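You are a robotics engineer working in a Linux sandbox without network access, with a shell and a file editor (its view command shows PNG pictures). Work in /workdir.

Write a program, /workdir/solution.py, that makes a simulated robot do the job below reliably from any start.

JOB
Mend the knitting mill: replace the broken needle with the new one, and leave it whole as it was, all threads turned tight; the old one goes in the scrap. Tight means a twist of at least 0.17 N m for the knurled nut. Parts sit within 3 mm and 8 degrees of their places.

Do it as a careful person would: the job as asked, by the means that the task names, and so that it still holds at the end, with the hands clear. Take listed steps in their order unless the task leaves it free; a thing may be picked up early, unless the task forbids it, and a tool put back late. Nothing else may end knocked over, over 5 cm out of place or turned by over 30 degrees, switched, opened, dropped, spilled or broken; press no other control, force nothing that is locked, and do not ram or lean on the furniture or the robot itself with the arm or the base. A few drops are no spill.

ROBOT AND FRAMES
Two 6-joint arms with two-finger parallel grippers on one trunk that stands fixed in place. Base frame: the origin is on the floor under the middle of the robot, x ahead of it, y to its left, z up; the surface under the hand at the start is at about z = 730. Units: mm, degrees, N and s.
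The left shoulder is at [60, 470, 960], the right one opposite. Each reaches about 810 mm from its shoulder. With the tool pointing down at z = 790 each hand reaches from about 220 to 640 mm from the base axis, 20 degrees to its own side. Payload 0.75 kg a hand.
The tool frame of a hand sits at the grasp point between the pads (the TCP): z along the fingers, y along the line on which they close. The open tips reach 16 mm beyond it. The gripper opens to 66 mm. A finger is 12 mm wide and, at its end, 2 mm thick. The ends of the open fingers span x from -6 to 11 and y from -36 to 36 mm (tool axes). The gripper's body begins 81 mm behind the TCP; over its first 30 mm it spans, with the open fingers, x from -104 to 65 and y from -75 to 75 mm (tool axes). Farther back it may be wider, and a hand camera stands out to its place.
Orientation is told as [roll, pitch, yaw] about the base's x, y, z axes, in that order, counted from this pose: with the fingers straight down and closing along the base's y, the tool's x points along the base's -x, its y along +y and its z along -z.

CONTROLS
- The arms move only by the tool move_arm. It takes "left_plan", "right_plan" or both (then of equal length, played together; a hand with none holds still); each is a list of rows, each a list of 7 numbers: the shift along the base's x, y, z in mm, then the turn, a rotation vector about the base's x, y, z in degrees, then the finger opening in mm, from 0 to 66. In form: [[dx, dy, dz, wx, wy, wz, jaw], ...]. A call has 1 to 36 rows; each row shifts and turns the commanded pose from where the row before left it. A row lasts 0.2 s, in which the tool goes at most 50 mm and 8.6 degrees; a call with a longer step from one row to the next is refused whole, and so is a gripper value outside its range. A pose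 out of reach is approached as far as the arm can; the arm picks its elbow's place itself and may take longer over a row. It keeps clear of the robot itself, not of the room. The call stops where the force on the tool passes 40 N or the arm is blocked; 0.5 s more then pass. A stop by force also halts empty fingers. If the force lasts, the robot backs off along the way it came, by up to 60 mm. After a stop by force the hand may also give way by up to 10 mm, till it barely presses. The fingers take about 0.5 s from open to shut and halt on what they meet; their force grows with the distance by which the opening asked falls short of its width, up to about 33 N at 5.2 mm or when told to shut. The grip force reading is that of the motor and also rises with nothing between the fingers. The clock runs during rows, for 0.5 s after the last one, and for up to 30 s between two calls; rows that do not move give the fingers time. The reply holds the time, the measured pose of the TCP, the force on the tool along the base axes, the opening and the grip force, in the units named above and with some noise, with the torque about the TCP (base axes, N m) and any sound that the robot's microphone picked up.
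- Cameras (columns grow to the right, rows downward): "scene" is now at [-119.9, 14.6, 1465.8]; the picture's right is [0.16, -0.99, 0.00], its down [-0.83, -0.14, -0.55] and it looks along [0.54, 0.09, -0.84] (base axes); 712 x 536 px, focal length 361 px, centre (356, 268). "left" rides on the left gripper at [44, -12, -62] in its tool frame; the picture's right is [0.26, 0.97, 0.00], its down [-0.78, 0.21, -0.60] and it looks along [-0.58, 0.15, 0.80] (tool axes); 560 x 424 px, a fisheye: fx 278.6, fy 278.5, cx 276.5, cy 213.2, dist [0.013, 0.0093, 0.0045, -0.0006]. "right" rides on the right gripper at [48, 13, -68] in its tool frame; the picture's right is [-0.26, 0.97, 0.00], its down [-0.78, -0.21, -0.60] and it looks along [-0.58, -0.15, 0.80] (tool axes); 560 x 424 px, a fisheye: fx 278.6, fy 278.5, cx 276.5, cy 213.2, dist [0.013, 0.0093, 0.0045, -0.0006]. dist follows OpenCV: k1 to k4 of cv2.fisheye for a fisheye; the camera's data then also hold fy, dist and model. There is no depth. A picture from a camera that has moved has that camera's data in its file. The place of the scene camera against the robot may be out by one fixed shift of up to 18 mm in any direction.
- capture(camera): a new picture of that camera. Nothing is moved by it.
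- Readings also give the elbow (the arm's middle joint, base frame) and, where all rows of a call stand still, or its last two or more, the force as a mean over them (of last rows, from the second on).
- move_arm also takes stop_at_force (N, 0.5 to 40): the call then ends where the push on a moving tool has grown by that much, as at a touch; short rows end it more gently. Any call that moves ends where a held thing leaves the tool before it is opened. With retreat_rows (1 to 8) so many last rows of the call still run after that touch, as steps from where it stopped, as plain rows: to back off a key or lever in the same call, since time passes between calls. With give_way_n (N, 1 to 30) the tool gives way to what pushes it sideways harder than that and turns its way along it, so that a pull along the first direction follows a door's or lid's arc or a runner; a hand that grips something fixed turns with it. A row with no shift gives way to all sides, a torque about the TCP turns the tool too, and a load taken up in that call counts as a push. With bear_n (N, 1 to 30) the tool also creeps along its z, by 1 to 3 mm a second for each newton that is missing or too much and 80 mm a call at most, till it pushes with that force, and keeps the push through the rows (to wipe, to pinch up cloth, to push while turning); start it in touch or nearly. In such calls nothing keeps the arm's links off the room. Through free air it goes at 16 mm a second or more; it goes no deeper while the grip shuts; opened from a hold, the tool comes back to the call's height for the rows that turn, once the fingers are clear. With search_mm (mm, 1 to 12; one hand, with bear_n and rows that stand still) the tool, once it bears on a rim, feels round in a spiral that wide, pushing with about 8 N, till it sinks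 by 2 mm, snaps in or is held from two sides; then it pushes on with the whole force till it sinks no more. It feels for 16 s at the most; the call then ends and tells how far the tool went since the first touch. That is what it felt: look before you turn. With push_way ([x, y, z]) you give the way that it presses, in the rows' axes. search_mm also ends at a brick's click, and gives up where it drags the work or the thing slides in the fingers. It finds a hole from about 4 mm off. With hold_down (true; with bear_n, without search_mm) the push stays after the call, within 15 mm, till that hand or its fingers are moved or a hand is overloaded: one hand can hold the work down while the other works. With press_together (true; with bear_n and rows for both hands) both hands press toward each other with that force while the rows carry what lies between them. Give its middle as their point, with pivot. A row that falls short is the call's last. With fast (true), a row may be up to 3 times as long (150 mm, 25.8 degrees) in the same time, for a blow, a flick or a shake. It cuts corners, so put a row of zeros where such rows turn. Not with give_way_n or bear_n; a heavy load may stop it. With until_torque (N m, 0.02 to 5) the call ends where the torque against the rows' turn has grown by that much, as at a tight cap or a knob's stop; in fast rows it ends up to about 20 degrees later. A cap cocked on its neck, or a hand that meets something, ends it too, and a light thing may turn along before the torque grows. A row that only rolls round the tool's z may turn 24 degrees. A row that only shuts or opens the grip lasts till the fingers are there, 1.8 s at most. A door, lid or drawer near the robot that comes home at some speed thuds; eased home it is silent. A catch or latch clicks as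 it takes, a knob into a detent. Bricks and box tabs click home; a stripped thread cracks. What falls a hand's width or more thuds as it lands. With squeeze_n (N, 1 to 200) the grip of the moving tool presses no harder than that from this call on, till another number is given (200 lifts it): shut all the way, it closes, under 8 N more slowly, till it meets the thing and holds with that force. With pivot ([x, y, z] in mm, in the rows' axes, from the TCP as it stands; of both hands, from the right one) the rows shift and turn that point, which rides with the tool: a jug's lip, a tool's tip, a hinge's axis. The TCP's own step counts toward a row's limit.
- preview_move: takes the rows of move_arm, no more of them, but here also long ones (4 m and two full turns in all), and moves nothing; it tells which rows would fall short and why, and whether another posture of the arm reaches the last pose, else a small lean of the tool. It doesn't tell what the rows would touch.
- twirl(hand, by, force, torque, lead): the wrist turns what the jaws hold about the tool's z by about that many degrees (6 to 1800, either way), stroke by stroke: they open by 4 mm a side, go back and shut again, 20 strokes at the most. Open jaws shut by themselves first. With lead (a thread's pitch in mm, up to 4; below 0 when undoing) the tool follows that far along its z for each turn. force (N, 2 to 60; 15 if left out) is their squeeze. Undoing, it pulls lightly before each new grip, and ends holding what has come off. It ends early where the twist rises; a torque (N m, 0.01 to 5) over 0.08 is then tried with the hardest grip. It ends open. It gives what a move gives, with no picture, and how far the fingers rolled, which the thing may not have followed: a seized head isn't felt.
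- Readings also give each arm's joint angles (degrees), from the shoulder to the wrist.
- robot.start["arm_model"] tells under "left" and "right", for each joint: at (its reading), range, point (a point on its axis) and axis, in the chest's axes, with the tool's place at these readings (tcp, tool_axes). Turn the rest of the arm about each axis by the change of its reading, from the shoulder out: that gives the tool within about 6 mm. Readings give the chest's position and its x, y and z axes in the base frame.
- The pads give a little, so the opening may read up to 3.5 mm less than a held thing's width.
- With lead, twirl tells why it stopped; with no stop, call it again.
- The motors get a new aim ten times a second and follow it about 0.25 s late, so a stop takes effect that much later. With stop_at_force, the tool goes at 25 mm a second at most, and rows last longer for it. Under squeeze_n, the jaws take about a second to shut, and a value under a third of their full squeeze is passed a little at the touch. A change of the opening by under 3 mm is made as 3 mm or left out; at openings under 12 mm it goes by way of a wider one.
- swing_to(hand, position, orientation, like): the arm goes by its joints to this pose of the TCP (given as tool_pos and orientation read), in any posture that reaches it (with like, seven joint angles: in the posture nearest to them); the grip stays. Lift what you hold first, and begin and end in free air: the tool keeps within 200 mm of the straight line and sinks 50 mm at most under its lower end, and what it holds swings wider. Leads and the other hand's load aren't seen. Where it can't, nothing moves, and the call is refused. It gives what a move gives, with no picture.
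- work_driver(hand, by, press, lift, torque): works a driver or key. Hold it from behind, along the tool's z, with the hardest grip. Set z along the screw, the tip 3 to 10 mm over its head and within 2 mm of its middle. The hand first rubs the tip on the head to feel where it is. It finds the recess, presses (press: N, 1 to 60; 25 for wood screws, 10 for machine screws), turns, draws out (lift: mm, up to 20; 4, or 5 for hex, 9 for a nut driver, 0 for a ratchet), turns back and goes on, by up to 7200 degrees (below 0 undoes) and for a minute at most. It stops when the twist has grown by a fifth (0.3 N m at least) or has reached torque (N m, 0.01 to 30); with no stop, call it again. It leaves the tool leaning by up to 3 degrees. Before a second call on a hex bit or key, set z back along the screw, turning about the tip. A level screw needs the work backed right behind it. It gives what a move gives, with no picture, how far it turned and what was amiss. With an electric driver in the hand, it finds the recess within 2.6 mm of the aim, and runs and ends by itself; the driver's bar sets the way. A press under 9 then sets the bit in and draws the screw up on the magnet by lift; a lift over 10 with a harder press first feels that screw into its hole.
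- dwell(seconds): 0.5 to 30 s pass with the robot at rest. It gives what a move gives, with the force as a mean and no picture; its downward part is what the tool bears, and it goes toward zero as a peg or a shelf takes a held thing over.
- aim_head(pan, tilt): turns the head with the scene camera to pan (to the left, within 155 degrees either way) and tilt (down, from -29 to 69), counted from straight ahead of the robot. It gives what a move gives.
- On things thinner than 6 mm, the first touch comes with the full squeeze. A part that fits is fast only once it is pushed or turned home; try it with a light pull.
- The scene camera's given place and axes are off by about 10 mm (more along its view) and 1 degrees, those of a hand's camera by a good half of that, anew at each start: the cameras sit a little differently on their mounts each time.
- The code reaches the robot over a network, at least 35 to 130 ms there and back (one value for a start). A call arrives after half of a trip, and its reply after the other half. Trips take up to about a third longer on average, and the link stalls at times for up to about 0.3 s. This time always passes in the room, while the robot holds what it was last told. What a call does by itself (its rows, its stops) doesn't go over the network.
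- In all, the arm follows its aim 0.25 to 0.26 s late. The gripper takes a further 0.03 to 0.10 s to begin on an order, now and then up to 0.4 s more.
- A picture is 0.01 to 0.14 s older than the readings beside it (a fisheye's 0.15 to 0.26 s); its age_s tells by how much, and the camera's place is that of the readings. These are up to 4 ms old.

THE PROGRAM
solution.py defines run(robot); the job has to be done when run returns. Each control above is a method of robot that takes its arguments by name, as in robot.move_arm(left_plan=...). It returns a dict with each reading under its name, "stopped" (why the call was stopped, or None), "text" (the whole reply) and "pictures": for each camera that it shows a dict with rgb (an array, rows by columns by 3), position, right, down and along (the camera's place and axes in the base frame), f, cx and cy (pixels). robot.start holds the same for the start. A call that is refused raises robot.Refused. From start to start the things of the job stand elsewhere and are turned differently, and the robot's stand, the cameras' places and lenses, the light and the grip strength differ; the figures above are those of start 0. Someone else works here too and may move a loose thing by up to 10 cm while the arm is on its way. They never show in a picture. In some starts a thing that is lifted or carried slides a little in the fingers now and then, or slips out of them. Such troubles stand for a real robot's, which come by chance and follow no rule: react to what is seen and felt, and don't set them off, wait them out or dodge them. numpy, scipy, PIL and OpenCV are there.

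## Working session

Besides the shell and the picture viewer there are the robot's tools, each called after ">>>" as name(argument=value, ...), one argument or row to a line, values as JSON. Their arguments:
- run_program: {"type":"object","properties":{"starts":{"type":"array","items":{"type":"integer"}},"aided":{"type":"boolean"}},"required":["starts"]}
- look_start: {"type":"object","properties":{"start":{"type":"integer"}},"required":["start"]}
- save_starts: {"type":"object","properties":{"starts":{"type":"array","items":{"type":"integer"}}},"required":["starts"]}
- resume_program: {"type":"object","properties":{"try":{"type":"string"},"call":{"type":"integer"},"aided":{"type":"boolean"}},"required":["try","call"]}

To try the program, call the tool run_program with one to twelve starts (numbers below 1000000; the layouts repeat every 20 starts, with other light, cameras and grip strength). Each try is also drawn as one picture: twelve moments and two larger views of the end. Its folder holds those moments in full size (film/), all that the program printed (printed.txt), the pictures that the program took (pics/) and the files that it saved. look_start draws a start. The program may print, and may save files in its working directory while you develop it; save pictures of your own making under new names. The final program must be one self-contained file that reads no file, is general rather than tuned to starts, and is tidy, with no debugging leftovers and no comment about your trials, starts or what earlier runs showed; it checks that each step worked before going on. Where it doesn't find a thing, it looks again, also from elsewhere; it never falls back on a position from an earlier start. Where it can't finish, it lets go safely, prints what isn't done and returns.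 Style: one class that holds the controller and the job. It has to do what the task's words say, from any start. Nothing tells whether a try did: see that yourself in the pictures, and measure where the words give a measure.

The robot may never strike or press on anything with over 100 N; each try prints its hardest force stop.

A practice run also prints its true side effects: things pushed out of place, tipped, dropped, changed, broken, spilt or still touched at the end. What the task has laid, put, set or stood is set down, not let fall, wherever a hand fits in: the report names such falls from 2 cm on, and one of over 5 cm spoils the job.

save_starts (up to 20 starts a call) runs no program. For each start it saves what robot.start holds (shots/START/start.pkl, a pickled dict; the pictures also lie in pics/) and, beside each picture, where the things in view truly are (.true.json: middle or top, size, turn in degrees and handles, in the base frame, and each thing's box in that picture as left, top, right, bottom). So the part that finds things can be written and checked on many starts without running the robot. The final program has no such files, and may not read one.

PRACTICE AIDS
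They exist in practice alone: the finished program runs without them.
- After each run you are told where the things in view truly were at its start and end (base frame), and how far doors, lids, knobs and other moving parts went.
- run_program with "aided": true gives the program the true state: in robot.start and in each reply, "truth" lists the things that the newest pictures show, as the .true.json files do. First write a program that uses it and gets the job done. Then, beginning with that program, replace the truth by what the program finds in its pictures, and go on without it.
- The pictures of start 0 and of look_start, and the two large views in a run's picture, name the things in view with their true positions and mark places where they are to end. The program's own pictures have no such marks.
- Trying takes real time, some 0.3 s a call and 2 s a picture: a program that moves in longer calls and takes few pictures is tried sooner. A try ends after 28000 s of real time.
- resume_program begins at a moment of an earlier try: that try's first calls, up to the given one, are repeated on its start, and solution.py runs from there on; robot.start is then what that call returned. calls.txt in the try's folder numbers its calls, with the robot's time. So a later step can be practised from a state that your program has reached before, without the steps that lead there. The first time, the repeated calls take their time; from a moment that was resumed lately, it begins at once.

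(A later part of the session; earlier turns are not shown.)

```bash
cd /workdir && cat dev/vis.py && cat dev/model.py
```

```text
import numpy as np, cv2
from types import SimpleNamespace as NS
from scipy.spatial import ConvexHull
from scipy.spatial.transform import Rotation as Rot
from scipy import ndimage

TABLE,PINK,PURPLE,TEAL,CREAM,WHITE,ORANGE,BLACK,WOOD,RED,STEEL,FINGER=range(12)
PALETTE=np.array([(75,104,86),(190,125,150),(90,35,85),(45,125,125),(160,155,135),(205,202,195),(190,135,45),(55,55,57),(190,150,90),(130,45,40),(150,150,150),(58,57,57)],float)

def turn(axis,deg):
    v=np.eye(3)['xyz'.index(axis)] if isinstance(axis,str) else np.asarray(axis,float)
    return Rot.from_rotvec(v*deg,degrees=True).as_matrix()
def pose(p=(0,0,0),R=None):
    T=np.eye(4); T[:3,3]=p
    if R is not None: T[:3,:3]=R
    return T
def flat(x,y,z,yaw): return pose((x,y,z),turn('z',yaw))
def inv(T): return pose(-T[:3,:3].T@T[:3,3],T[:3,:3].T)
def put(T,P): return np.asarray(P,float)@T[:3,:3].T+T[:3,3]
def twist(d): return pose(d[:3],Rot.from_rotvec(d[3:],degrees=True).as_matrix())
def untwist(T): return np.r_[T[:3,3],Rot.from_matrix(T[:3,:3]).as_rotvec(degrees=True)]
def unit(v): return v/np.maximum(np.linalg.norm(v,axis=-1,keepdims=True),1e-9)

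def project(cam,P):
    if 'dist' in cam:
        r=np.maximum(np.hypot(P[...,0],P[...,1]),1e-9); a=np.arctan2(r,P[...,2])
        s=a*np.polyval([*cam['dist'][::-1],1],a*a)/r
    else: s=1/np.maximum(P[...,2],1e-6)
    return np.stack([cam['f']*P[...,0]*s+cam['cx'],cam.get('fy',cam['f'])*P[...,1]*s+cam['cy']],-1)
def rays(cam,uv):
    x=(uv[...,0]-cam['cx'])/cam['f']; y=(uv[...,1]-cam['cy'])/cam.get('fy',cam['f'])
    if 'dist' not in cam: return unit(np.stack([x,y,np.ones_like(x)],-1))
    r=np.maximum(np.hypot(x,y),1e-9); a=r
    for _ in range(5): a=r/np.polyval([*cam['dist'][::-1],1],a*a)
    return np.stack([x/r*np.sin(a),y/r*np.sin(a),np.cos(a)],-1)
def campose(cam):
    U,_,V=np.linalg.svd(np.c_[cam['right'],cam['down'],cam['along']])
    return pose(cam['position'],U@V)

def hull(colour,corners,edges=True):
    V=np.asarray(corners,float); H=ConvexHull(V)
    planes=H.equations[np.unique(H.equations.round(5),axis=0,return_index=True)[1]]
    on=np.abs(V@planes[:,:3].T+planes[:,3])<1e-3
    E=[(i,j) for i in range(len(V)) for j in range(i) if (on[i]&on[j]).sum()>=2] if edges is True else (edges or [])
    c=(V.min(0)+V.max(0))/2
    return NS(colour=colour,planes=planes,V=V,E=E,centre=c,radius=np.linalg.norm(V-c,axis=1).max())
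def prism(colour,outline,z0,z1,T=np.eye(4),edges=True):
    return hull(colour,put(T,[(x,y,z) for z in(z0,z1) for x,y in outline]),edges)
def box(colour,x0,x1,y0,y1,z0,z1,T=np.eye(4),edges=True):
    return prism(colour,[(x0,y0),(x1,y0),(x1,y1),(x0,y1)],z0,z1,T,edges)
def tube(colour,x,y,r0,r1,z0,z1,edges=True):
    return NS(colour=colour,planes=None,r0=r0,r1=r1,z0=z0,z1=z1,E=edges,centre=np.array([x,y,(z0+z1)/2]),radius=np.hypot(r1,(z1-z0)/2))

def hit(s,o,D):
    """Distance and normal where rays from o meet a solid."""
    with np.errstate(all='ignore'):
        if s.planes is not None:
            den=D@s.planes[:,:3].T; t=-(s.planes[:,:3]@o+s.planes[:,3])/den
            tin=np.where(den<0,t,-np.inf); k=tin.argmax(1); tin=tin.max(1)
            return np.where((tin<np.where(den>0,t,np.inf).min(1))&(tin>0),tin,np.inf),s.planes[k,:3]
        q=o-s.centre*[1,1,0]; a=D[:,0]**2+D[:,1]**2; b=D[:,:2]@q[:2]; c=q[:2]@q[:2]
        ts=np.stack([(-b-np.sqrt(b*b-a*(c-s.r1**2)))/a,(-b+np.sqrt(b*b-a*(c-s.r0**2)))/a,(s.z0-q[2])/D[:,2],(s.z1-q[2])/D[:,2]],1)
        P=q+ts[...,None]*D[:,None]; r=np.hypot(P[...,0],P[...,1])
        good=(ts>0)&(r>s.r0-1e-4)&(r<s.r1+1e-4)&(P[...,2]>s.z0-1e-4)&(P[...,2]<s.z1+1e-4)
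        ts=np.where(good,ts,np.inf); k=ts.argmin(1); i=np.arange(len(D))
        n=np.where((k<2)[:,None],P[i,k]*[1,1,0]/r[i,k,None],[0,0,1.])*np.array([1,-1,-1,1])[k,None]
        return ts[i,k],n
def cast(scene,D):
    """scene: list of (solids, pose in the camera frame)."""
    depth=np.full(len(D),np.inf); colour=np.full(len(D),TABLE); normal=np.zeros((len(D),3)); owner=np.full(len(D),-1)
    for g,(solids,T) in enumerate(scene):
        o=inv(T)[:3,3]; L=D@T[:3,:3]
        for s in solids:
            v=s.centre-o; m=v@v-s.radius**2
            i=np.flatnonzero(L@v>np.sqrt(m)) if m>0 else np.arange(len(D))
            if not len(i): continue
            t,n=hit(s,o,L[i]); near=t<depth[i]; i=i[near]
            depth[i]=t[near]; colour[i]=s.colour; normal[i]=n[near]@T[:3,:3].T; owner[i]=g
    return depth,colour,normal,owner
def edge_points(solids,eye,spacing,plan=None):
    """Points and tangents on the edges that may be seen from eye."""
    P=[];Tn=[];counts=[]
    it=iter(plan) if plan is not None else None
    def count(length,at):
        n=next(it) if it else max(1,int(length/(spacing*np.linalg.norm(at-eye))+0.5))
        counts.append(n); return (np.arange(n)[:,None]+0.5)/n
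    def line(a,b):
        k=count(np.linalg.norm(b-a),(a+b)/2); P.append(a+k*(b-a)); Tn.append(np.tile(unit(b-a),(len(k),1)))
    for s in solids:
        if not s.E: continue
        if s.planes is not None:
            for i,j in s.E: line(s.V[i],s.V[j])
            continue
        c=s.centre*[1,1,0]
        for r in (s.r0,s.r1):
            for z in (s.z0,s.z1) if r else ():
                a=2*np.pi*count(2*np.pi*r,s.centre)
                P.append(c+np.c_[r*np.cos(a),r*np.sin(a),0*a+z]); Tn.append(np.c_[-np.sin(a),np.cos(a),0*a])
        v=(eye-c)[:2]
        for sg in (-1,1):
            a=np.arctan2(v[1],v[0])+sg*np.arccos(min(1,s.r1/np.linalg.norm(v))); q=c+s.r1*np.array([np.cos(a),np.sin(a),0])
            line(q+[0,0,s.z0],q+[0,0,s.z1])
    return np.vstack(P),np.vstack(Tn),counts
def features(rgb):
    x=np.log(np.asarray(rgb,np.float32)+20)
    return np.stack([x.mean(-1),x[...,0]-x[...,1],x[...,2]-x[...,1]],-1)
def sample(img,uv):
    sh=uv.shape[:-1]; m=uv.reshape(len(uv),-1,2).astype(np.float32)
    return cv2.remap(img,m,None,cv2.INTER_LINEAR,borderMode=cv2.BORDER_REPLICATE).reshape(*sh,-1)
def render(cam,scene,step=1,scale=1):
    h,w=cam['rgb'].shape[:2]; u,v=np.meshgrid((np.arange(0,w*scale,step)+.5)/scale-.5,(np.arange(0,h*scale,step)+.5)/scale-.5)
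    D=rays(cam,np.stack([u,v],-1)).reshape(-1,3); d,c,n,o=cast(scene,D)
    sh=np.where(o>=0,0.55+0.45*np.abs(n@unit(np.array([.3,.5,.8]))),1)
    return (PALETTE[c]*sh[:,None]).reshape(*u.shape,3).astype(np.uint8)
def outline(cam,scene,g,spacing=4.,gap=1.3):
    """Visible edge samples of group g."""
    solids,T=scene[g]
    P,Tn,plan=edge_points(solids,inv(T)[:3,3],spacing/cam['f'])
    C=put(T,P); uv=project(cam,C); t=project(cam,put(T,P+0.2*Tn))-uv
    h,w=cam['rgb'].shape[:2]; dist=np.linalg.norm(C,axis=1)
    keep=(C[:,2]>5)&(uv>4).all(1)&(uv<[w-5,h-5]).all(1)&(np.linalg.norm(t,axis=1)*dist/cam['f']>0.05)
    if 'dist' in cam: keep&=np.hypot(uv[:,0]-w/2,uv[:,1]-h/2)<300
    idx=np.flatnonzero(keep); uv=uv[idx]; t=unit(t[idx]); n=np.c_[-t[:,1],t[:,0]]; dist=dist[idx]
    off=np.array([-gap,-0.08,0.08,gap])
    d,c,nn,o=cast(scene,rays(cam,uv[None]+off[:,None,None]*n[None]).reshape(-1,2+1))
    d=d.reshape(4,-1); c=c.reshape(4,-1); nn=nn.reshape(4,-1,3); o=o.reshape(4,-1)
    own=(np.abs(d[1:3]-dist)<0.6+0.004*dist)&(o[1:3]==g)
    with np.errstate(invalid='ignore'):
        seen=own.any(0)&(np.minimum(d[1],d[2])>dist-0.6-0.004*dist)&(c[0]==c[1])&(c[2]==c[3])
    crease=(c[1]==c[2])&((nn[1]*nn[2]).sum(1)<0.7)
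    use=seen&((c[1]!=c[2])|crease)
    return NS(idx=idx[use],P=P[idx[use]],uv=uv[use],n=n[use],a=c[1][use],b=c[2][use],plan=plan,own=own[:,use],na=nn[1][use],nb=nn[2][use])
def draw(cam,scene,groups,scale=2,crease=True):
    im=cv2.resize(cam['rgb'],None,fx=scale,fy=scale,interpolation=cv2.INTER_CUBIC)
    for g in groups:
        e=outline(cam,scene,g,3.,0.3)
        for p,a,b in zip(e.uv,e.a,e.b):
            if a==b and not crease: continue
            q=(p+.5)*scale-.5; cv2.circle(im,(int(q[0]*16),int(q[1]*16)),12,(0,255,255) if a!=b else (255,255,0),-1,cv2.LINE_AA,4)
    return im

SPREAD=np.array([(.6,.13,.11),(.45,.14,.12),(.6,.25,.25),(.5,.25,.13),(.55,.09,.11),(.45,.09,.1),(.5,.17,.3),(.5,.09,.09),(.45,.13,.2),(.5,.25,.17),(.7,.09,.09),(.55,.09,.09)])
def likeness(F,colour,tint=0):
    return np.exp(-0.5*(((F-tint-features(PALETTE)[colour])/SPREAD[colour])**2).sum(-1))
def match(cam,e,reach,tint=0):
    """Offset along each sample's normal to the best edge, and its weight."""
    ts=np.arange(-reach-2,reach+2.01,0.5); tan=e.n[:,::-1]*[1,-1]
    img=cam['rgb'].astype(np.float32)
    prof=sum(sample(img,e.uv[:,None]+ts[None,:,None]*e.n[:,None]+k*tan[:,None]) for k in(-1.2,0,1.2))/3
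    F=features(prof); lo,hi=F[:,:-8],F[:,8:]
    step=prof[:,8:]-prof[:,:-8]; grad=prof[:,6:-2]+prof[:,5:-3]-prof[:,3:-5]-prof[:,2:-6]
    mag=np.linalg.norm(grad,axis=-1)
    a,b=e.a[:,None],e.b[:,None]
    la=np.maximum(likeness(lo,a,tint),0.15*(a==TABLE)); lb=np.maximum(likeness(hi,b,tint),0.15*(b==TABLE))
    want=(features(PALETTE)[b]-features(PALETTE)[a])*[1,6,6]
    right=(a==b)|(((hi-lo)*want).sum(-1)>0)
    peak=np.zeros_like(right); peak[:,1:-1]=(mag[:,1:-1]>=mag[:,:-2])&(mag[:,1:-1]>mag[:,2:])
    score=peak*right*np.sqrt(la*lb)*mag**2/(mag**2+45**2)
    t=ts[4:-4]; k=np.clip((score*np.exp(-0.5*(t/reach)**2)).argmax(1),1,len(t)-2); i=np.arange(len(k))
    m0,m1,m2=mag[i,k-1],mag[i,k],mag[i,k+1]
    off=t[k]+0.5*np.clip(0.5*(m0-m2)/np.minimum(m0-2*m1+m2,-1e-6),-1,1)
    w=np.clip(score[i,k]*2.5,0,1)*(score[i,k]>0.05)*np.where(e.a==e.b,0.4,1)
    return off,w
def jacobian(cam,T,e,about):
    """Change of each sample along its normal for a twist of the part about a frame of it."""
    Q=put(inv(about),e.P); TA=T@about; J=np.empty((len(Q),6)); uv=project(cam,put(TA,Q))
    for k in range(6): J[:,k]=((project(cam,put(TA@twist(np.eye(6)[k]*1e-3),Q))-uv)*e.n).sum(1)/1e-3
    return J,uv
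def fit(cam,scene,g,sigma,reaches=(10,6,4,2.5,2.5),about=np.eye(4),prior=None,tint=0):
    solids,T=scene[g]; prior=T if prior is None else prior; scene=list(scene); Wp=np.diag(1/np.asarray(sigma,float)**2)
    for reach in reaches:
        scene[g]=(solids,T); e=outline(cam,scene,g,5. if reach>3 else 3.5)
        if len(e.P)<8: return NS(T=T,n=0,share=0.,cov=np.linalg.inv(Wp),rms=9.)
        off,w=match(cam,e,reach,tint); goal=e.uv+off[:,None]*e.n
        for c in (reach*0.6,reach*0.4,reach*0.3):
            J,uv=jacobian(cam,T,e,about); r=((goal-uv)*e.n).sum(1)
            ww=w/(1+(r/c)**2)**2/(0.5*reach)**2
            H=J.T@(J*ww[:,None])+Wp; d=np.linalg.solve(H,J.T@(ww*r)-Wp@untwist(inv(prior@about)@T@about))
            T=T@about@twist(d)@inv(about)
    good=(w>0)&(np.abs(r)<1)
    return NS(T=T,n=int(good.sum()),share=good.sum()/len(r),cov=np.linalg.inv(H),rms=np.sqrt((r[good]**2).mean()) if good.any() else 9.,e=e,r=r,w=w,goal=goal)
def shift_search(cam,scene,g,span=48,tint=0):
    solids,T=scene[g]; h,w=cam['rgb'].shape[:2]
    uv=np.stack(np.meshgrid(np.arange(3,w,6.),np.arange(3,h,6.)),-1).reshape(-1,2)
    d,c,n,o=cast(scene,rays(cam,uv)); mine=(o==g)
    near=ndimage.binary_dilation(mine.reshape(len(range(3,h,6)),-1),iterations=3).ravel()&((o==g)|(o<0))
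    F=features(cv2.GaussianBlur(cam['rgb'],(0,0),1.5))
    L=np.stack([likeness(F,k,tint) for k in range(len(PALETTE))],-1); L=np.log(0.05+L/(L.max(-1,keepdims=True)+0.05))
    mid=put(T,np.mean([s.centre for s in solids],0)); m=project(cam,mid); best=(-1e9,)
    s=np.stack(np.meshgrid(*[np.arange(-span,span+1,4)]*2),-1).reshape(-1,2)
    for z in (0.85,0.92,1,1.08,1.17):
        q=np.rint((uv[near]-m)*z+m+s[:,None]).astype(int); inside=(q>=0).all(-1)&(q<[w,h]).all(-1)
        sc=np.where(inside,L[q[...,1].clip(0,h-1),q[...,0].clip(0,w-1),c[near]],-1.2).mean(1)
        best=max(best,(sc.max(),z,*s[sc.argmax()]))
    a,b=unit(mid),rays(cam,m+best[2:]); R=Rot.from_rotvec(np.cross(a,b)).as_matrix()
    return pose((0,0,0),R)@pose(mid*(1/best[1]-1))@T

def colour_maps(cam,blur=1.,tint=0):
    F=features(cv2.GaussianBlur(cam['rgb'],(0,0),blur))
    L=np.stack([likeness(F,k,tint) for k in range(len(PALETTE))],-1)
    return L/(L.max(-1,keepdims=True)+0.05)
def grid(*axes):
    return np.stack(np.meshgrid(*[np.arange(-a,a+1e-6,s) if a else [0.] for a,s in axes],indexing='ij'),-1).reshape(-1,len(axes))
def rate(cam,L,e,Ts,gap,most=220):
    """How well the colours on both sides of the edges agree with each pose."""
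    i=np.flatnonzero(e.a!=e.b); i=i[::max(1,len(i)//most)]; h,w=L.shape[:2]; out=[]
    a,b,n=e.a[i],e.b[i],e.n[i]*gap
    for part in np.array_split(Ts,1+len(Ts)//2000):
        uv=project(cam,(e.P[i]@part[:,:3,:3].transpose(0,2,1)+part[:,None,:3,3]).astype(np.float32))
        lo,hi=[np.rint(uv+s*n).astype(int).clip(0,[w-1,h-1]) for s in(-1,1)]
        at=lambda q,c:L[q[...,1],q[...,0],c]
        out.append(((at(lo,a)-at(hi,a))*(a!=TABLE)+(at(hi,b)-at(lo,b))*(b!=TABLE)).mean(1))
    return np.concatenate(out)
def twists(D):
    T=np.tile(np.eye(4),(len(D),1,1)); T[:,:3,3]=D[:,:3]; T[:,:3,:3]=Rot.from_rotvec(D[:,3:],degrees=True).as_matrix(); return T
from vis import *
G=dict(rb=78,zb0=3,zr0=84,zr1=90,ri=60,ro=80,lugw=12,luge=106,lugz=62,taba=36,tabr0=70,tabr1=76,tabw=15,tabz=112,
 rc0=33,rc1=57,zc=76,n0=45.5,n1=51,n2=56,n3=61.5,nt=2.5,nsh=98,nh=110,nb0=76,nb1=82,nhk=56,nbr=118,
 g0=92.5,g1=106.5,gw=7,gz=126,gaz0=110,gaz1=116,gaw=7,ger=8,gex=65.5,sk0=89,sk1=110,skw=10.5,skz0=50,skz1=80,nutr=11.3,nutz=100,nutn=7,nutt=111)
def needle(g,T=np.eye(4),col=WHITE):
    g=NS(**g); t=g.nt
    S=[box(col,g.n0,g.n1,-t,t,g.nsh,122 if col==WHITE else g.nbr,T),box(col,g.n0,g.n2,-t,t,50,g.nsh,T),box(col,g.n2,g.n3,-t,t,g.nb0,g.nb1,T)]
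    if col==WHITE: S.append(box(col,g.n1,g.nhk,-t,t,g.nh,122,T))
    return S
def ring(g):
    g=NS(**g)
    S=[tube(PINK,0,0,g.ri,g.ro,g.zr0,g.zr1)]
    for a in(90,-90): S.append(box(PINK,75,g.luge,-g.lugw,g.lugw,g.zr0,g.zr1,flat(0,0,0,a)))
    for a in(0,180): S.append(box(PINK,g.tabr0,g.tabr1,-g.tabw,g.tabw,g.zr1,g.tabz,flat(0,0,0,g.taba+a)))
    return S
def body(g):
    g=NS(**g)
    S=[tube(PURPLE,0,0,62,g.rb,g.zb0,g.zr0),tube(CREAM,0,0,g.rc0,g.rc1,10,g.zc,False),box(PURPLE,g.sk0,g.sk1,-g.skw,g.skw,g.skz0,g.skz1)]
    for a in(90,-90): S.append(box(PURPLE,75,g.luge,-g.lugw,g.lugw,g.lugz,g.zr0,flat(0,0,0,a)))
    return S
def guide(g):
    g=NS(**g)
    return [box(TEAL,g.g0,g.g1,-g.gw,g.gw,64,g.gz),box(TEAL,g.gex,g.g0,-g.gaw,g.gaw,g.gaz0,g.gaz1),tube(TEAL,g.gex,0,3,g.ger,g.gaz0,g.gaz1)]
def nut(g,y=0):
    g=NS(**g)
    return [tube(BLACK,0,y,0,g.nutr,g.nutz,g.nutt),tube(BLACK,0,y,0,g.nutn,90,g.nutz)]
def mill(g,broken=5):
    S=body(g)+ring(g)+guide(g)+nut(g,94)+nut(g,-94)
    for k in range(12): S+=needle(g,flat(0,0,0,30*k),ORANGE if k==broken else WHITE)
    return S
FG={'ax': 4.6, 'bx': -5.25, 'bz': 15.79, 'by': -0.08, 't': 1.84, 'cx': -30.7, 'cy': 7.06, 'dx': 14.61, 'dy': 6.28, 'ex': 15.1, 'ey': 26.03}
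def fingers(g,o,edges=True):
    g=NS(**g); S=[]
    for sg in(-1,1):
        f=lambda V:(np.array(V,float)+[3.8,o/2,0])*[1,sg,1]
        S.append(hull(FINGER,f([(g.ax,0,16),(g.ax,g.t,16),(g.bx,g.by,g.bz),(g.cx,g.cy,-54),(g.dx,g.dy,-38),(g.ex,g.ey,-38),(g.cx+3,22,-54),(g.bx+0.5,g.t+1,g.bz-1)]),[(0,2),(2,3),(1,5),(0,4)] if edges else None))
        S.append(hull(FINGER,f([(x,y,z) for y in(6.5,27.5) for x,z in[(16,-38),(21,-43),(22.5,-50),(21.5,-56),(16,-60),(-31,-58),(-31,-53)]]),None))
        S.append(box(FINGER,-18,20,*sorted(f([(0,7,0),(0,28,0)])[:,1]),-95,-58,edges=None))
    return S
```

```bash
cd /workdir && cat dev/ba.py dev/mont.py dev/plot.py && sed -n '/^def run/,$p' solution.py
```

```text
import sys; sys.path.insert(0,'dev')
from mont import *; from model import *; from base import rpy2R
np.set_printoptions(precision=2,suppress=True,linewidth=200)
def mount(cam):
    s=cam['state']; h=cam['cam']
    return inv(pose(s[h+'_tool_pos'],rpy2R(s[h+'_orientation'])))@campose(cam)
def opening(cam): return cam['state'][cam['cam']+'_opening']
def ba(views,poses,g,free,reach,sg=3.,g0=None):
    """views: NS(cam,key,build(g)->solids,others); poses: key->NS(T,prior,sigma,about)"""
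    keys=list(poses); n=len(free); N=n+6*len(keys); rows=[]
    for v in views:
        T=poses[v.key].T; S=v.build(g); e=outline(v.cam,[(S,T)]+v.others,0,3.5)
        if len(e.P)<5: continue
        off,w=match(v.cam,e,reach,getattr(v,'tint',0)); J,uv=jacobian(v.cam,T,e,poses[v.key].about); Jg=np.zeros((len(off),n)); eye=inv(T)[:3,3]
        for k,name in enumerate(free):
            P2=edge_points(v.build({**g,name:g[name]+1e-2}),eye,1,e.plan)[0][e.idx]
            Jg[:,k]=((project(v.cam,put(T,P2))-uv)*e.n).sum(1)/1e-2
        i=n+6*keys.index(v.key); rows.append((np.r_[np.arange(n),i+np.arange(6)],np.c_[Jg,J],off,w))
    d=np.zeros(N)
    for it in range(4):
        H=np.zeros((N,N)); b=np.zeros(N); H[:n,:n]=np.eye(n)/sg**2
        if g0: b[:n]=[(g0[k]-g[k])/sg**2 for k in free]
        for j,k in enumerate(keys):
            p=poses[k]; s=slice(n+6*j,n+6*j+6); W=np.diag(1/np.array(p.sigma,float)**2); H[s,s]+=W; b[s]-=W@untwist(inv(p.prior@p.about)@p.T@p.about)
        allr=[]
        for i,J,r,w in rows:
            rr=r-J@d[i]; ww=w/(1+(rr/(reach*0.4))**2)**2; H[np.ix_(i,i)]+=J.T@(J*ww[:,None]); b[i]+=J.T@(ww*r); allr.append(rr[w>0.3])
        d=np.linalg.solve(H,b)
    for k,name in enumerate(free): g[name]=round(float(g[name]+d[k]),2)
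    for j,k in enumerate(keys): p=poses[k]; p.T=p.T@p.about@twist(d[n+6*j:n+6*j+6])@inv(p.about)
    allr=np.concatenate(allr); print('reach',reach,'n',len(allr),'median',np.median(np.abs(allr)).round(3))
    return dict(zip(free,np.sqrt(np.diag(np.linalg.inv(H)))[:n].round(2).tolist()))
def handeye(cams):
    cam=cams[0]; X=mount(cam); T=inv(X); L=colour_maps(cam)
    for gr,gap in ((grid((12,1.5),(12,1.5),(27,3)),5),(grid((2,.5),(2,.5),(4,1)),2.5)):
        e=outline(cam,[(fingers(FG,opening(cam)),T)],0); Ts=twists(np.c_[gr,0*gr])@T; s=rate(cam,L,e,Ts,gap); T=Ts[s.argmax()]
    poses={0:NS(T=T,prior=inv(X),sigma=[4,4,8,.5,.5,.5],about=X)}
    for r in(6,4,2.5,2.5): ba([NS(cam=c,key=0,build=lambda g,o=opening(c):fingers(g,o),others=[]) for c in cams],poses,dict(FG),[],r)
    return inv(poses[0].T)
def read(cam):
    s=cam['state']; h=cam['cam']
    return pose(s[h+'_tool_pos'],rpy2R(s[h+'_orientation']))
import sys,pickle,numpy as np,cv2
def pics(run):
    log=pickle.load(open(f'runs/{run}/log.pkl','rb'))
    out=[]
    for t,r in log:
        for c,p in r.get('pictures',{}).items():
            p=dict(p); p['cam']=c; p['state']=r.get('state'); p['tag']=t; p['truth']=r.get('truth'); out.append(p)
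    return out
def mont(ims,fn,cols=4,scale=1,labels=None):
    ims=[cv2.resize(i,None,fx=scale,fy=scale,interpolation=cv2.INTER_CUBIC if scale>1 else cv2.INTER_AREA) for i in ims]
    h=max(i.shape[0] for i in ims); w=max(i.shape[1] for i in ims)
    rows=(len(ims)+cols-1)//cols
    W=np.zeros((rows*h,cols*w,3),np.uint8)
    for k,i in enumerate(ims):
        i=np.ascontiguousarray(i)
        if labels is not None: cv2.putText(i,str(labels[k]),(5,20),0,0.6,(255,255,0),2)
        W[(k//cols)*h:(k//cols)*h+i.shape[0],(k%cols)*w:(k%cols)*w+i.shape[1]]=i
    cv2.imwrite(fn,W[:,:,::-1])
if __name__=='__main__':
    P=pics(sys.argv[1]); idx=eval(sys.argv[2]); idx=[i for i in idx if i<len(P)]
    mont([P[i]['rgb'] for i in idx],'tmp/a.png',int(sys.argv[3]) if len(sys.argv)>3 else 4,float(sys.argv[4]) if len(sys.argv)>4 else 1,idx)
    print(len(P))
import numpy as np,cv2
def plot(panels,fn,w=600,h=260,cols=3):
    rows=(len(panels)+cols-1)//cols; W=np.full((rows*h,cols*w,3),255,np.uint8)
    C=[(200,0,0),(0,0,220),(0,150,0),(0,140,220),(150,0,150),(0,0,0)]
    for k,(title,series) in enumerate(panels):
        X=np.concatenate([np.asarray(s[0],float) for s in series]); Y=np.concatenate([np.asarray(s[1],float) for s in series])
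        x0,x1,y0,y1=X.min(),X.max()+1e-9,Y.min(),Y.max()+1e-9; ox,oy=(k%cols)*w,(k//cols)*h
        f=lambda x,y:(int(ox+50+(x-x0)/(x1-x0)*(w-60)),int(oy+h-22-(y-y0)/(y1-y0)*(h-45)))
        for y in np.linspace(y0,y1,5): cv2.line(W,f(x0,y),f(x1,y),(225,225,225)); cv2.putText(W,f'{y:.2f}',(ox,f(x0,y)[1]+4),0,0.38,(0,0,0))
        for x in np.linspace(x0,x1,5): cv2.putText(W,f'{x:.1f}',(f(x,y0)[0]-25,oy+h-6),0,0.38,(0,0,0))
        if y0<0<y1: cv2.line(W,f(x0,0),f(x1,0),(120,120,120))
        cv2.putText(W,title,(ox+60,oy+14),0,0.5,(0,0,0))
        for i,s in enumerate(series):
            pts=[f(x,y) for x,y in zip(s[0],s[1])]
            for p in pts: cv2.circle(W,p,2,C[i%6],-1)
            if len(s)>2: cv2.polylines(W,[np.array(pts)],False,C[i%6])
    cv2.imwrite(fn,W)
def run(robot):
    d=Dev(robot); rng=np.random.default_rng(1)
    def swing(h,p):
        d.cmd[h]=[np.array(p,float),R0,66.]
        r=d.rec('swing',robot.swing_to(hand=h,position=p,orientation=[0,0,0])); d.show(h,'swing')
    swing('left',[300,300,1000]); swing('right',[300,-300,1000])
    for h,sg in (('left',1),('right',-1)):
        for k in range(14):
            reach=rng.uniform(360,570); hd=-sg*np.radians(rng.uniform(40,75))
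            p=SH[h]+[reach*np.cos(hd),reach*np.sin(hd),rng.uniform(-40,0)]
            d.goto(h,p,Rz(rng.uniform(-60,60)),hold=4) if 0 else d.goto(h,p,Rz(rng.uniform(-60,60))@R0,hold=4,tag='id')
            for j in range(3):
                q=ik(h,*d.cmd[h][:2]); qm=ik(h,np.array(d.last[h+'_tool_pos']),rpy2R(d.last[h+'_orientation']))
                s=rng.choice([-1,1],6) if j!=1 else s
                q2=q+s*([1,4,2,2,2,2] if j!=1 else np.full(6,0.15))
                pp,RR=fk(h,q2)
                if pp[2]>895: d.goto(h,pp,RR,hold=4,tag='id',n=2)
        swing(h,[300,sg*300,1000])
    r=d.rec('tw',robot.twirl(hand='left',by=-200,lead=-1.0)); print(r['text'])
    r=d.rec('tw',robot.move_arm(left_plan=[[0,0,-5,0,0,0,30]]*5,stop_at_force=3)); print(r['text'])
    d.save()
```

View /workdir/start0/pics/000_scene.png

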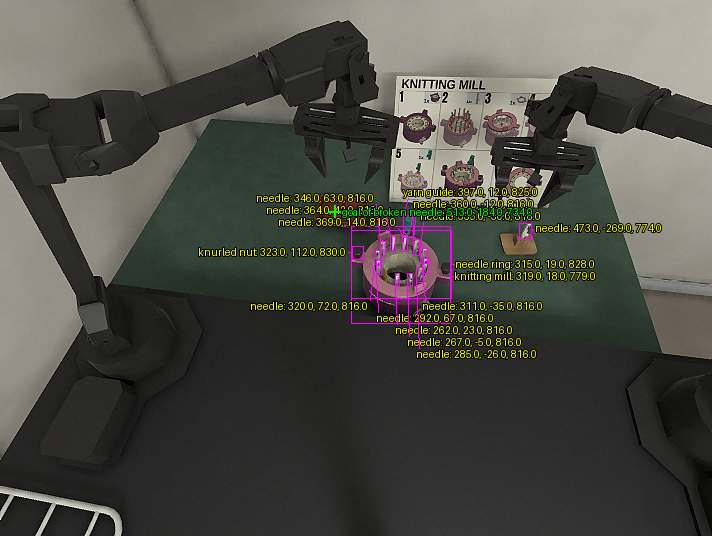

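```bash
cd /workdir && python dev/mont.py 004_start0 "[12,18,24,30,36,42,48,52,56]" 3 1 && python -c "
import pickle
m=pickle.load(open('tmp/mill2.pkl','rb'))
print(type(m), m[0] if isinstance(m,(tuple,list)) else list(m.keys()))
" 2>&1 | cut -c1-1500; cat dev/t7.py; cat shots/0/pics/*scene.true.json | head -c 1500
```

```text
59
<class 'tuple'> {'rb': 79.97, 'zb0': 9.34, 'zr0': 84.74, 'zr1': 90, 'ri': 56.39, 'ro': 80, 'lugw': 13.03, 'luge': 105.94, 'lugz': 63.96, 'taba': 40.03, 'tabr0': 71.47, 'tabr1': 76.68, 'tabw': 13.51, 'tabz': 111.65, 'rc0': 33, 'rc1': 57, 'zc': 76, 'n0': 46.07, 'n1': 49.32, 'n2': 54.13, 'n3': 61.5, 'nt': 2.41, 'nsh': 102.42, 'nh': 113.93, 'nb0': 76, 'nb1': 82, 'nhk': 53.62, 'nbr': 122.68, 'g0': 90.21, 'g1': 105.35, 'gw': 7.48, 'gz': 126.0, 'gaz0': 111.02, 'gaz1': 118.2, 'gaw': 5.71, 'ger': 6.86, 'gex': 64.03, 'sk0': 87.31, 'sk1': 108.98, 'skw': 10.64, 'skz0': 57.95, 'skz1': 84.24, 'nutr': 11.56, 'nutz': 101.49, 'nutn': 7.53, 'nutt': 109.3}
from ba import *
from base import ik,fk
from scipy.optimize import least_squares
X,vs,_=pickle.load(open('tmp/mill.pkl','rb')); g,poses=pickle.load(open('tmp/mill2.pkl','rb'))
M=flat(315.4,18.6,730,-5)
for c,k,o in vs:
    if k not in poses: continue
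    h=c['cam']; Tt=M@inv(poses[k].T)@inv(X[h]); Tr=read(c)
    q=ik(h,Tr[:3,3],Tr[:3,:3]); qt=ik(h,Tt[:3,3],Tt[:3,:3])
    print(k,h,q.round(0),'dq',qt-q,'dp',Tt[:3,3]-Tr[:3,3],'dR',Rot.from_matrix(Tt[:3,:3]@Tr[:3,:3].T).as_rotvec(degrees=True))
for h in X:
    V=[(M@inv(poses[k].T)@inv(X[h]),read(c)) for c,k,o in vs if k in poses and c['cam']==h]
    def res(x,mode):
        r=[x[6:9]/[1,1,.5],x[9:15]/[2,2,2,.5,.5,.5]]
        for Tt,Tr in V:
            q=ik(h,Tr[:3,3],Tr[:3,:3]); d=x[:6].copy()
            if mode:
                rw=np.hypot(*(Tr[:3,3]-[60,470*(1 if h=='left' else -1),0])[:2])/500
                d[1]+=x[15]*rw; d[2]+=x[16]*np.sin(np.radians(q[1]+q[2]))
            p,R=fk(h,q+d); r.append(untwist(inv(flat(x[6],x[7],0,0)@M@flat(0,0,0,x[8])@inv(M)@Tt)@pose(p,R)@twist(x[9:15]))*[1,1,1,3,3,3])
        return np.concatenate(r)
    for mode in (0,1):
        s=least_squares(res,np.zeros(17),args=(mode,)); print(h,s.x,(s.fun[9:].reshape(-1,6)/[1,1,1,3,3,3]).std(0))
{"time_s": 0.0, "things": [{"name": "knitting mill", "centre": [319.0, 18.0, 779.0], "size": [212.0, 211.0, 99.0], "yaw": -95.0, "tilt": 0, "foot_top_z": [730.0, 829.0], "box": [351, 226, 450, 323]}, {"name": "needle", "centre": [311.0, -35.0, 816.0], "size": [16.0, 5.0, 72.0], "yaw": -95.0, "tilt": 0, "foot_top_z": [780.0, 852.0], "box": [422, 258, 428, 273]}, {"name": "needle", "centre": [339.0, -30.0, 816.0], "size": [16.0, 5.0, 72.0], "yaw": -65.0, "tilt": 0, "foot_top_z": [780.0, 852.0], "box": [420, 248, 427, 263]}, {"name": "needle", "centre": [360.0, -12.0, 816.0], "size": [16.0, 5.0, 72.0], "yaw": -35.0, "tilt": 0, "foot_top_z": [780.0, 852.0], "box": [413, 239, 419, 255]}, {"name": "needle", "centre": [369.0, 14.0, 816.0], "size": [16.0, 5.0, 72.0], "yaw": -5.0, "tilt": 0, "foot_top_z":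 [780.0, 852.0], "box": [402, 235, 407, 251]}, {"name": "needle", "centre": [364.0, 42.0, 816.0], "size": [16.0, 5.0, 72.0], "yaw": 25.0, "tilt": 0, "foot_top_z": [780.0, 852.0], "box": [390, 235, 395, 251]}, {"name": "needle", "centre": [346.0, 63.0, 816.0], "size": [16.0, 5.0, 72.0], "yaw": 55.0, "tilt": 0, "foot_top_z": [780.0, 852.0], "box": [380, 241, 385, 256]}, {"name": "needle", "centre": [320.0, 72.0, 816.0], "size": [16.0, 5.0, 72.0], "yaw": 85.0, "tilt": 0, "foot_top_z": [780.0, 852.0], "box": [374, 250, 380, 264]}, {"name": "needle", "centre": [292.0, 67.0, 816.0], "size": [16.0, 5.0, 72.0], "yaw": 115.0, "tilt": 0, "foot_top_z": [780.0, 852.0], "box": [376, 260, 381, 274]
```

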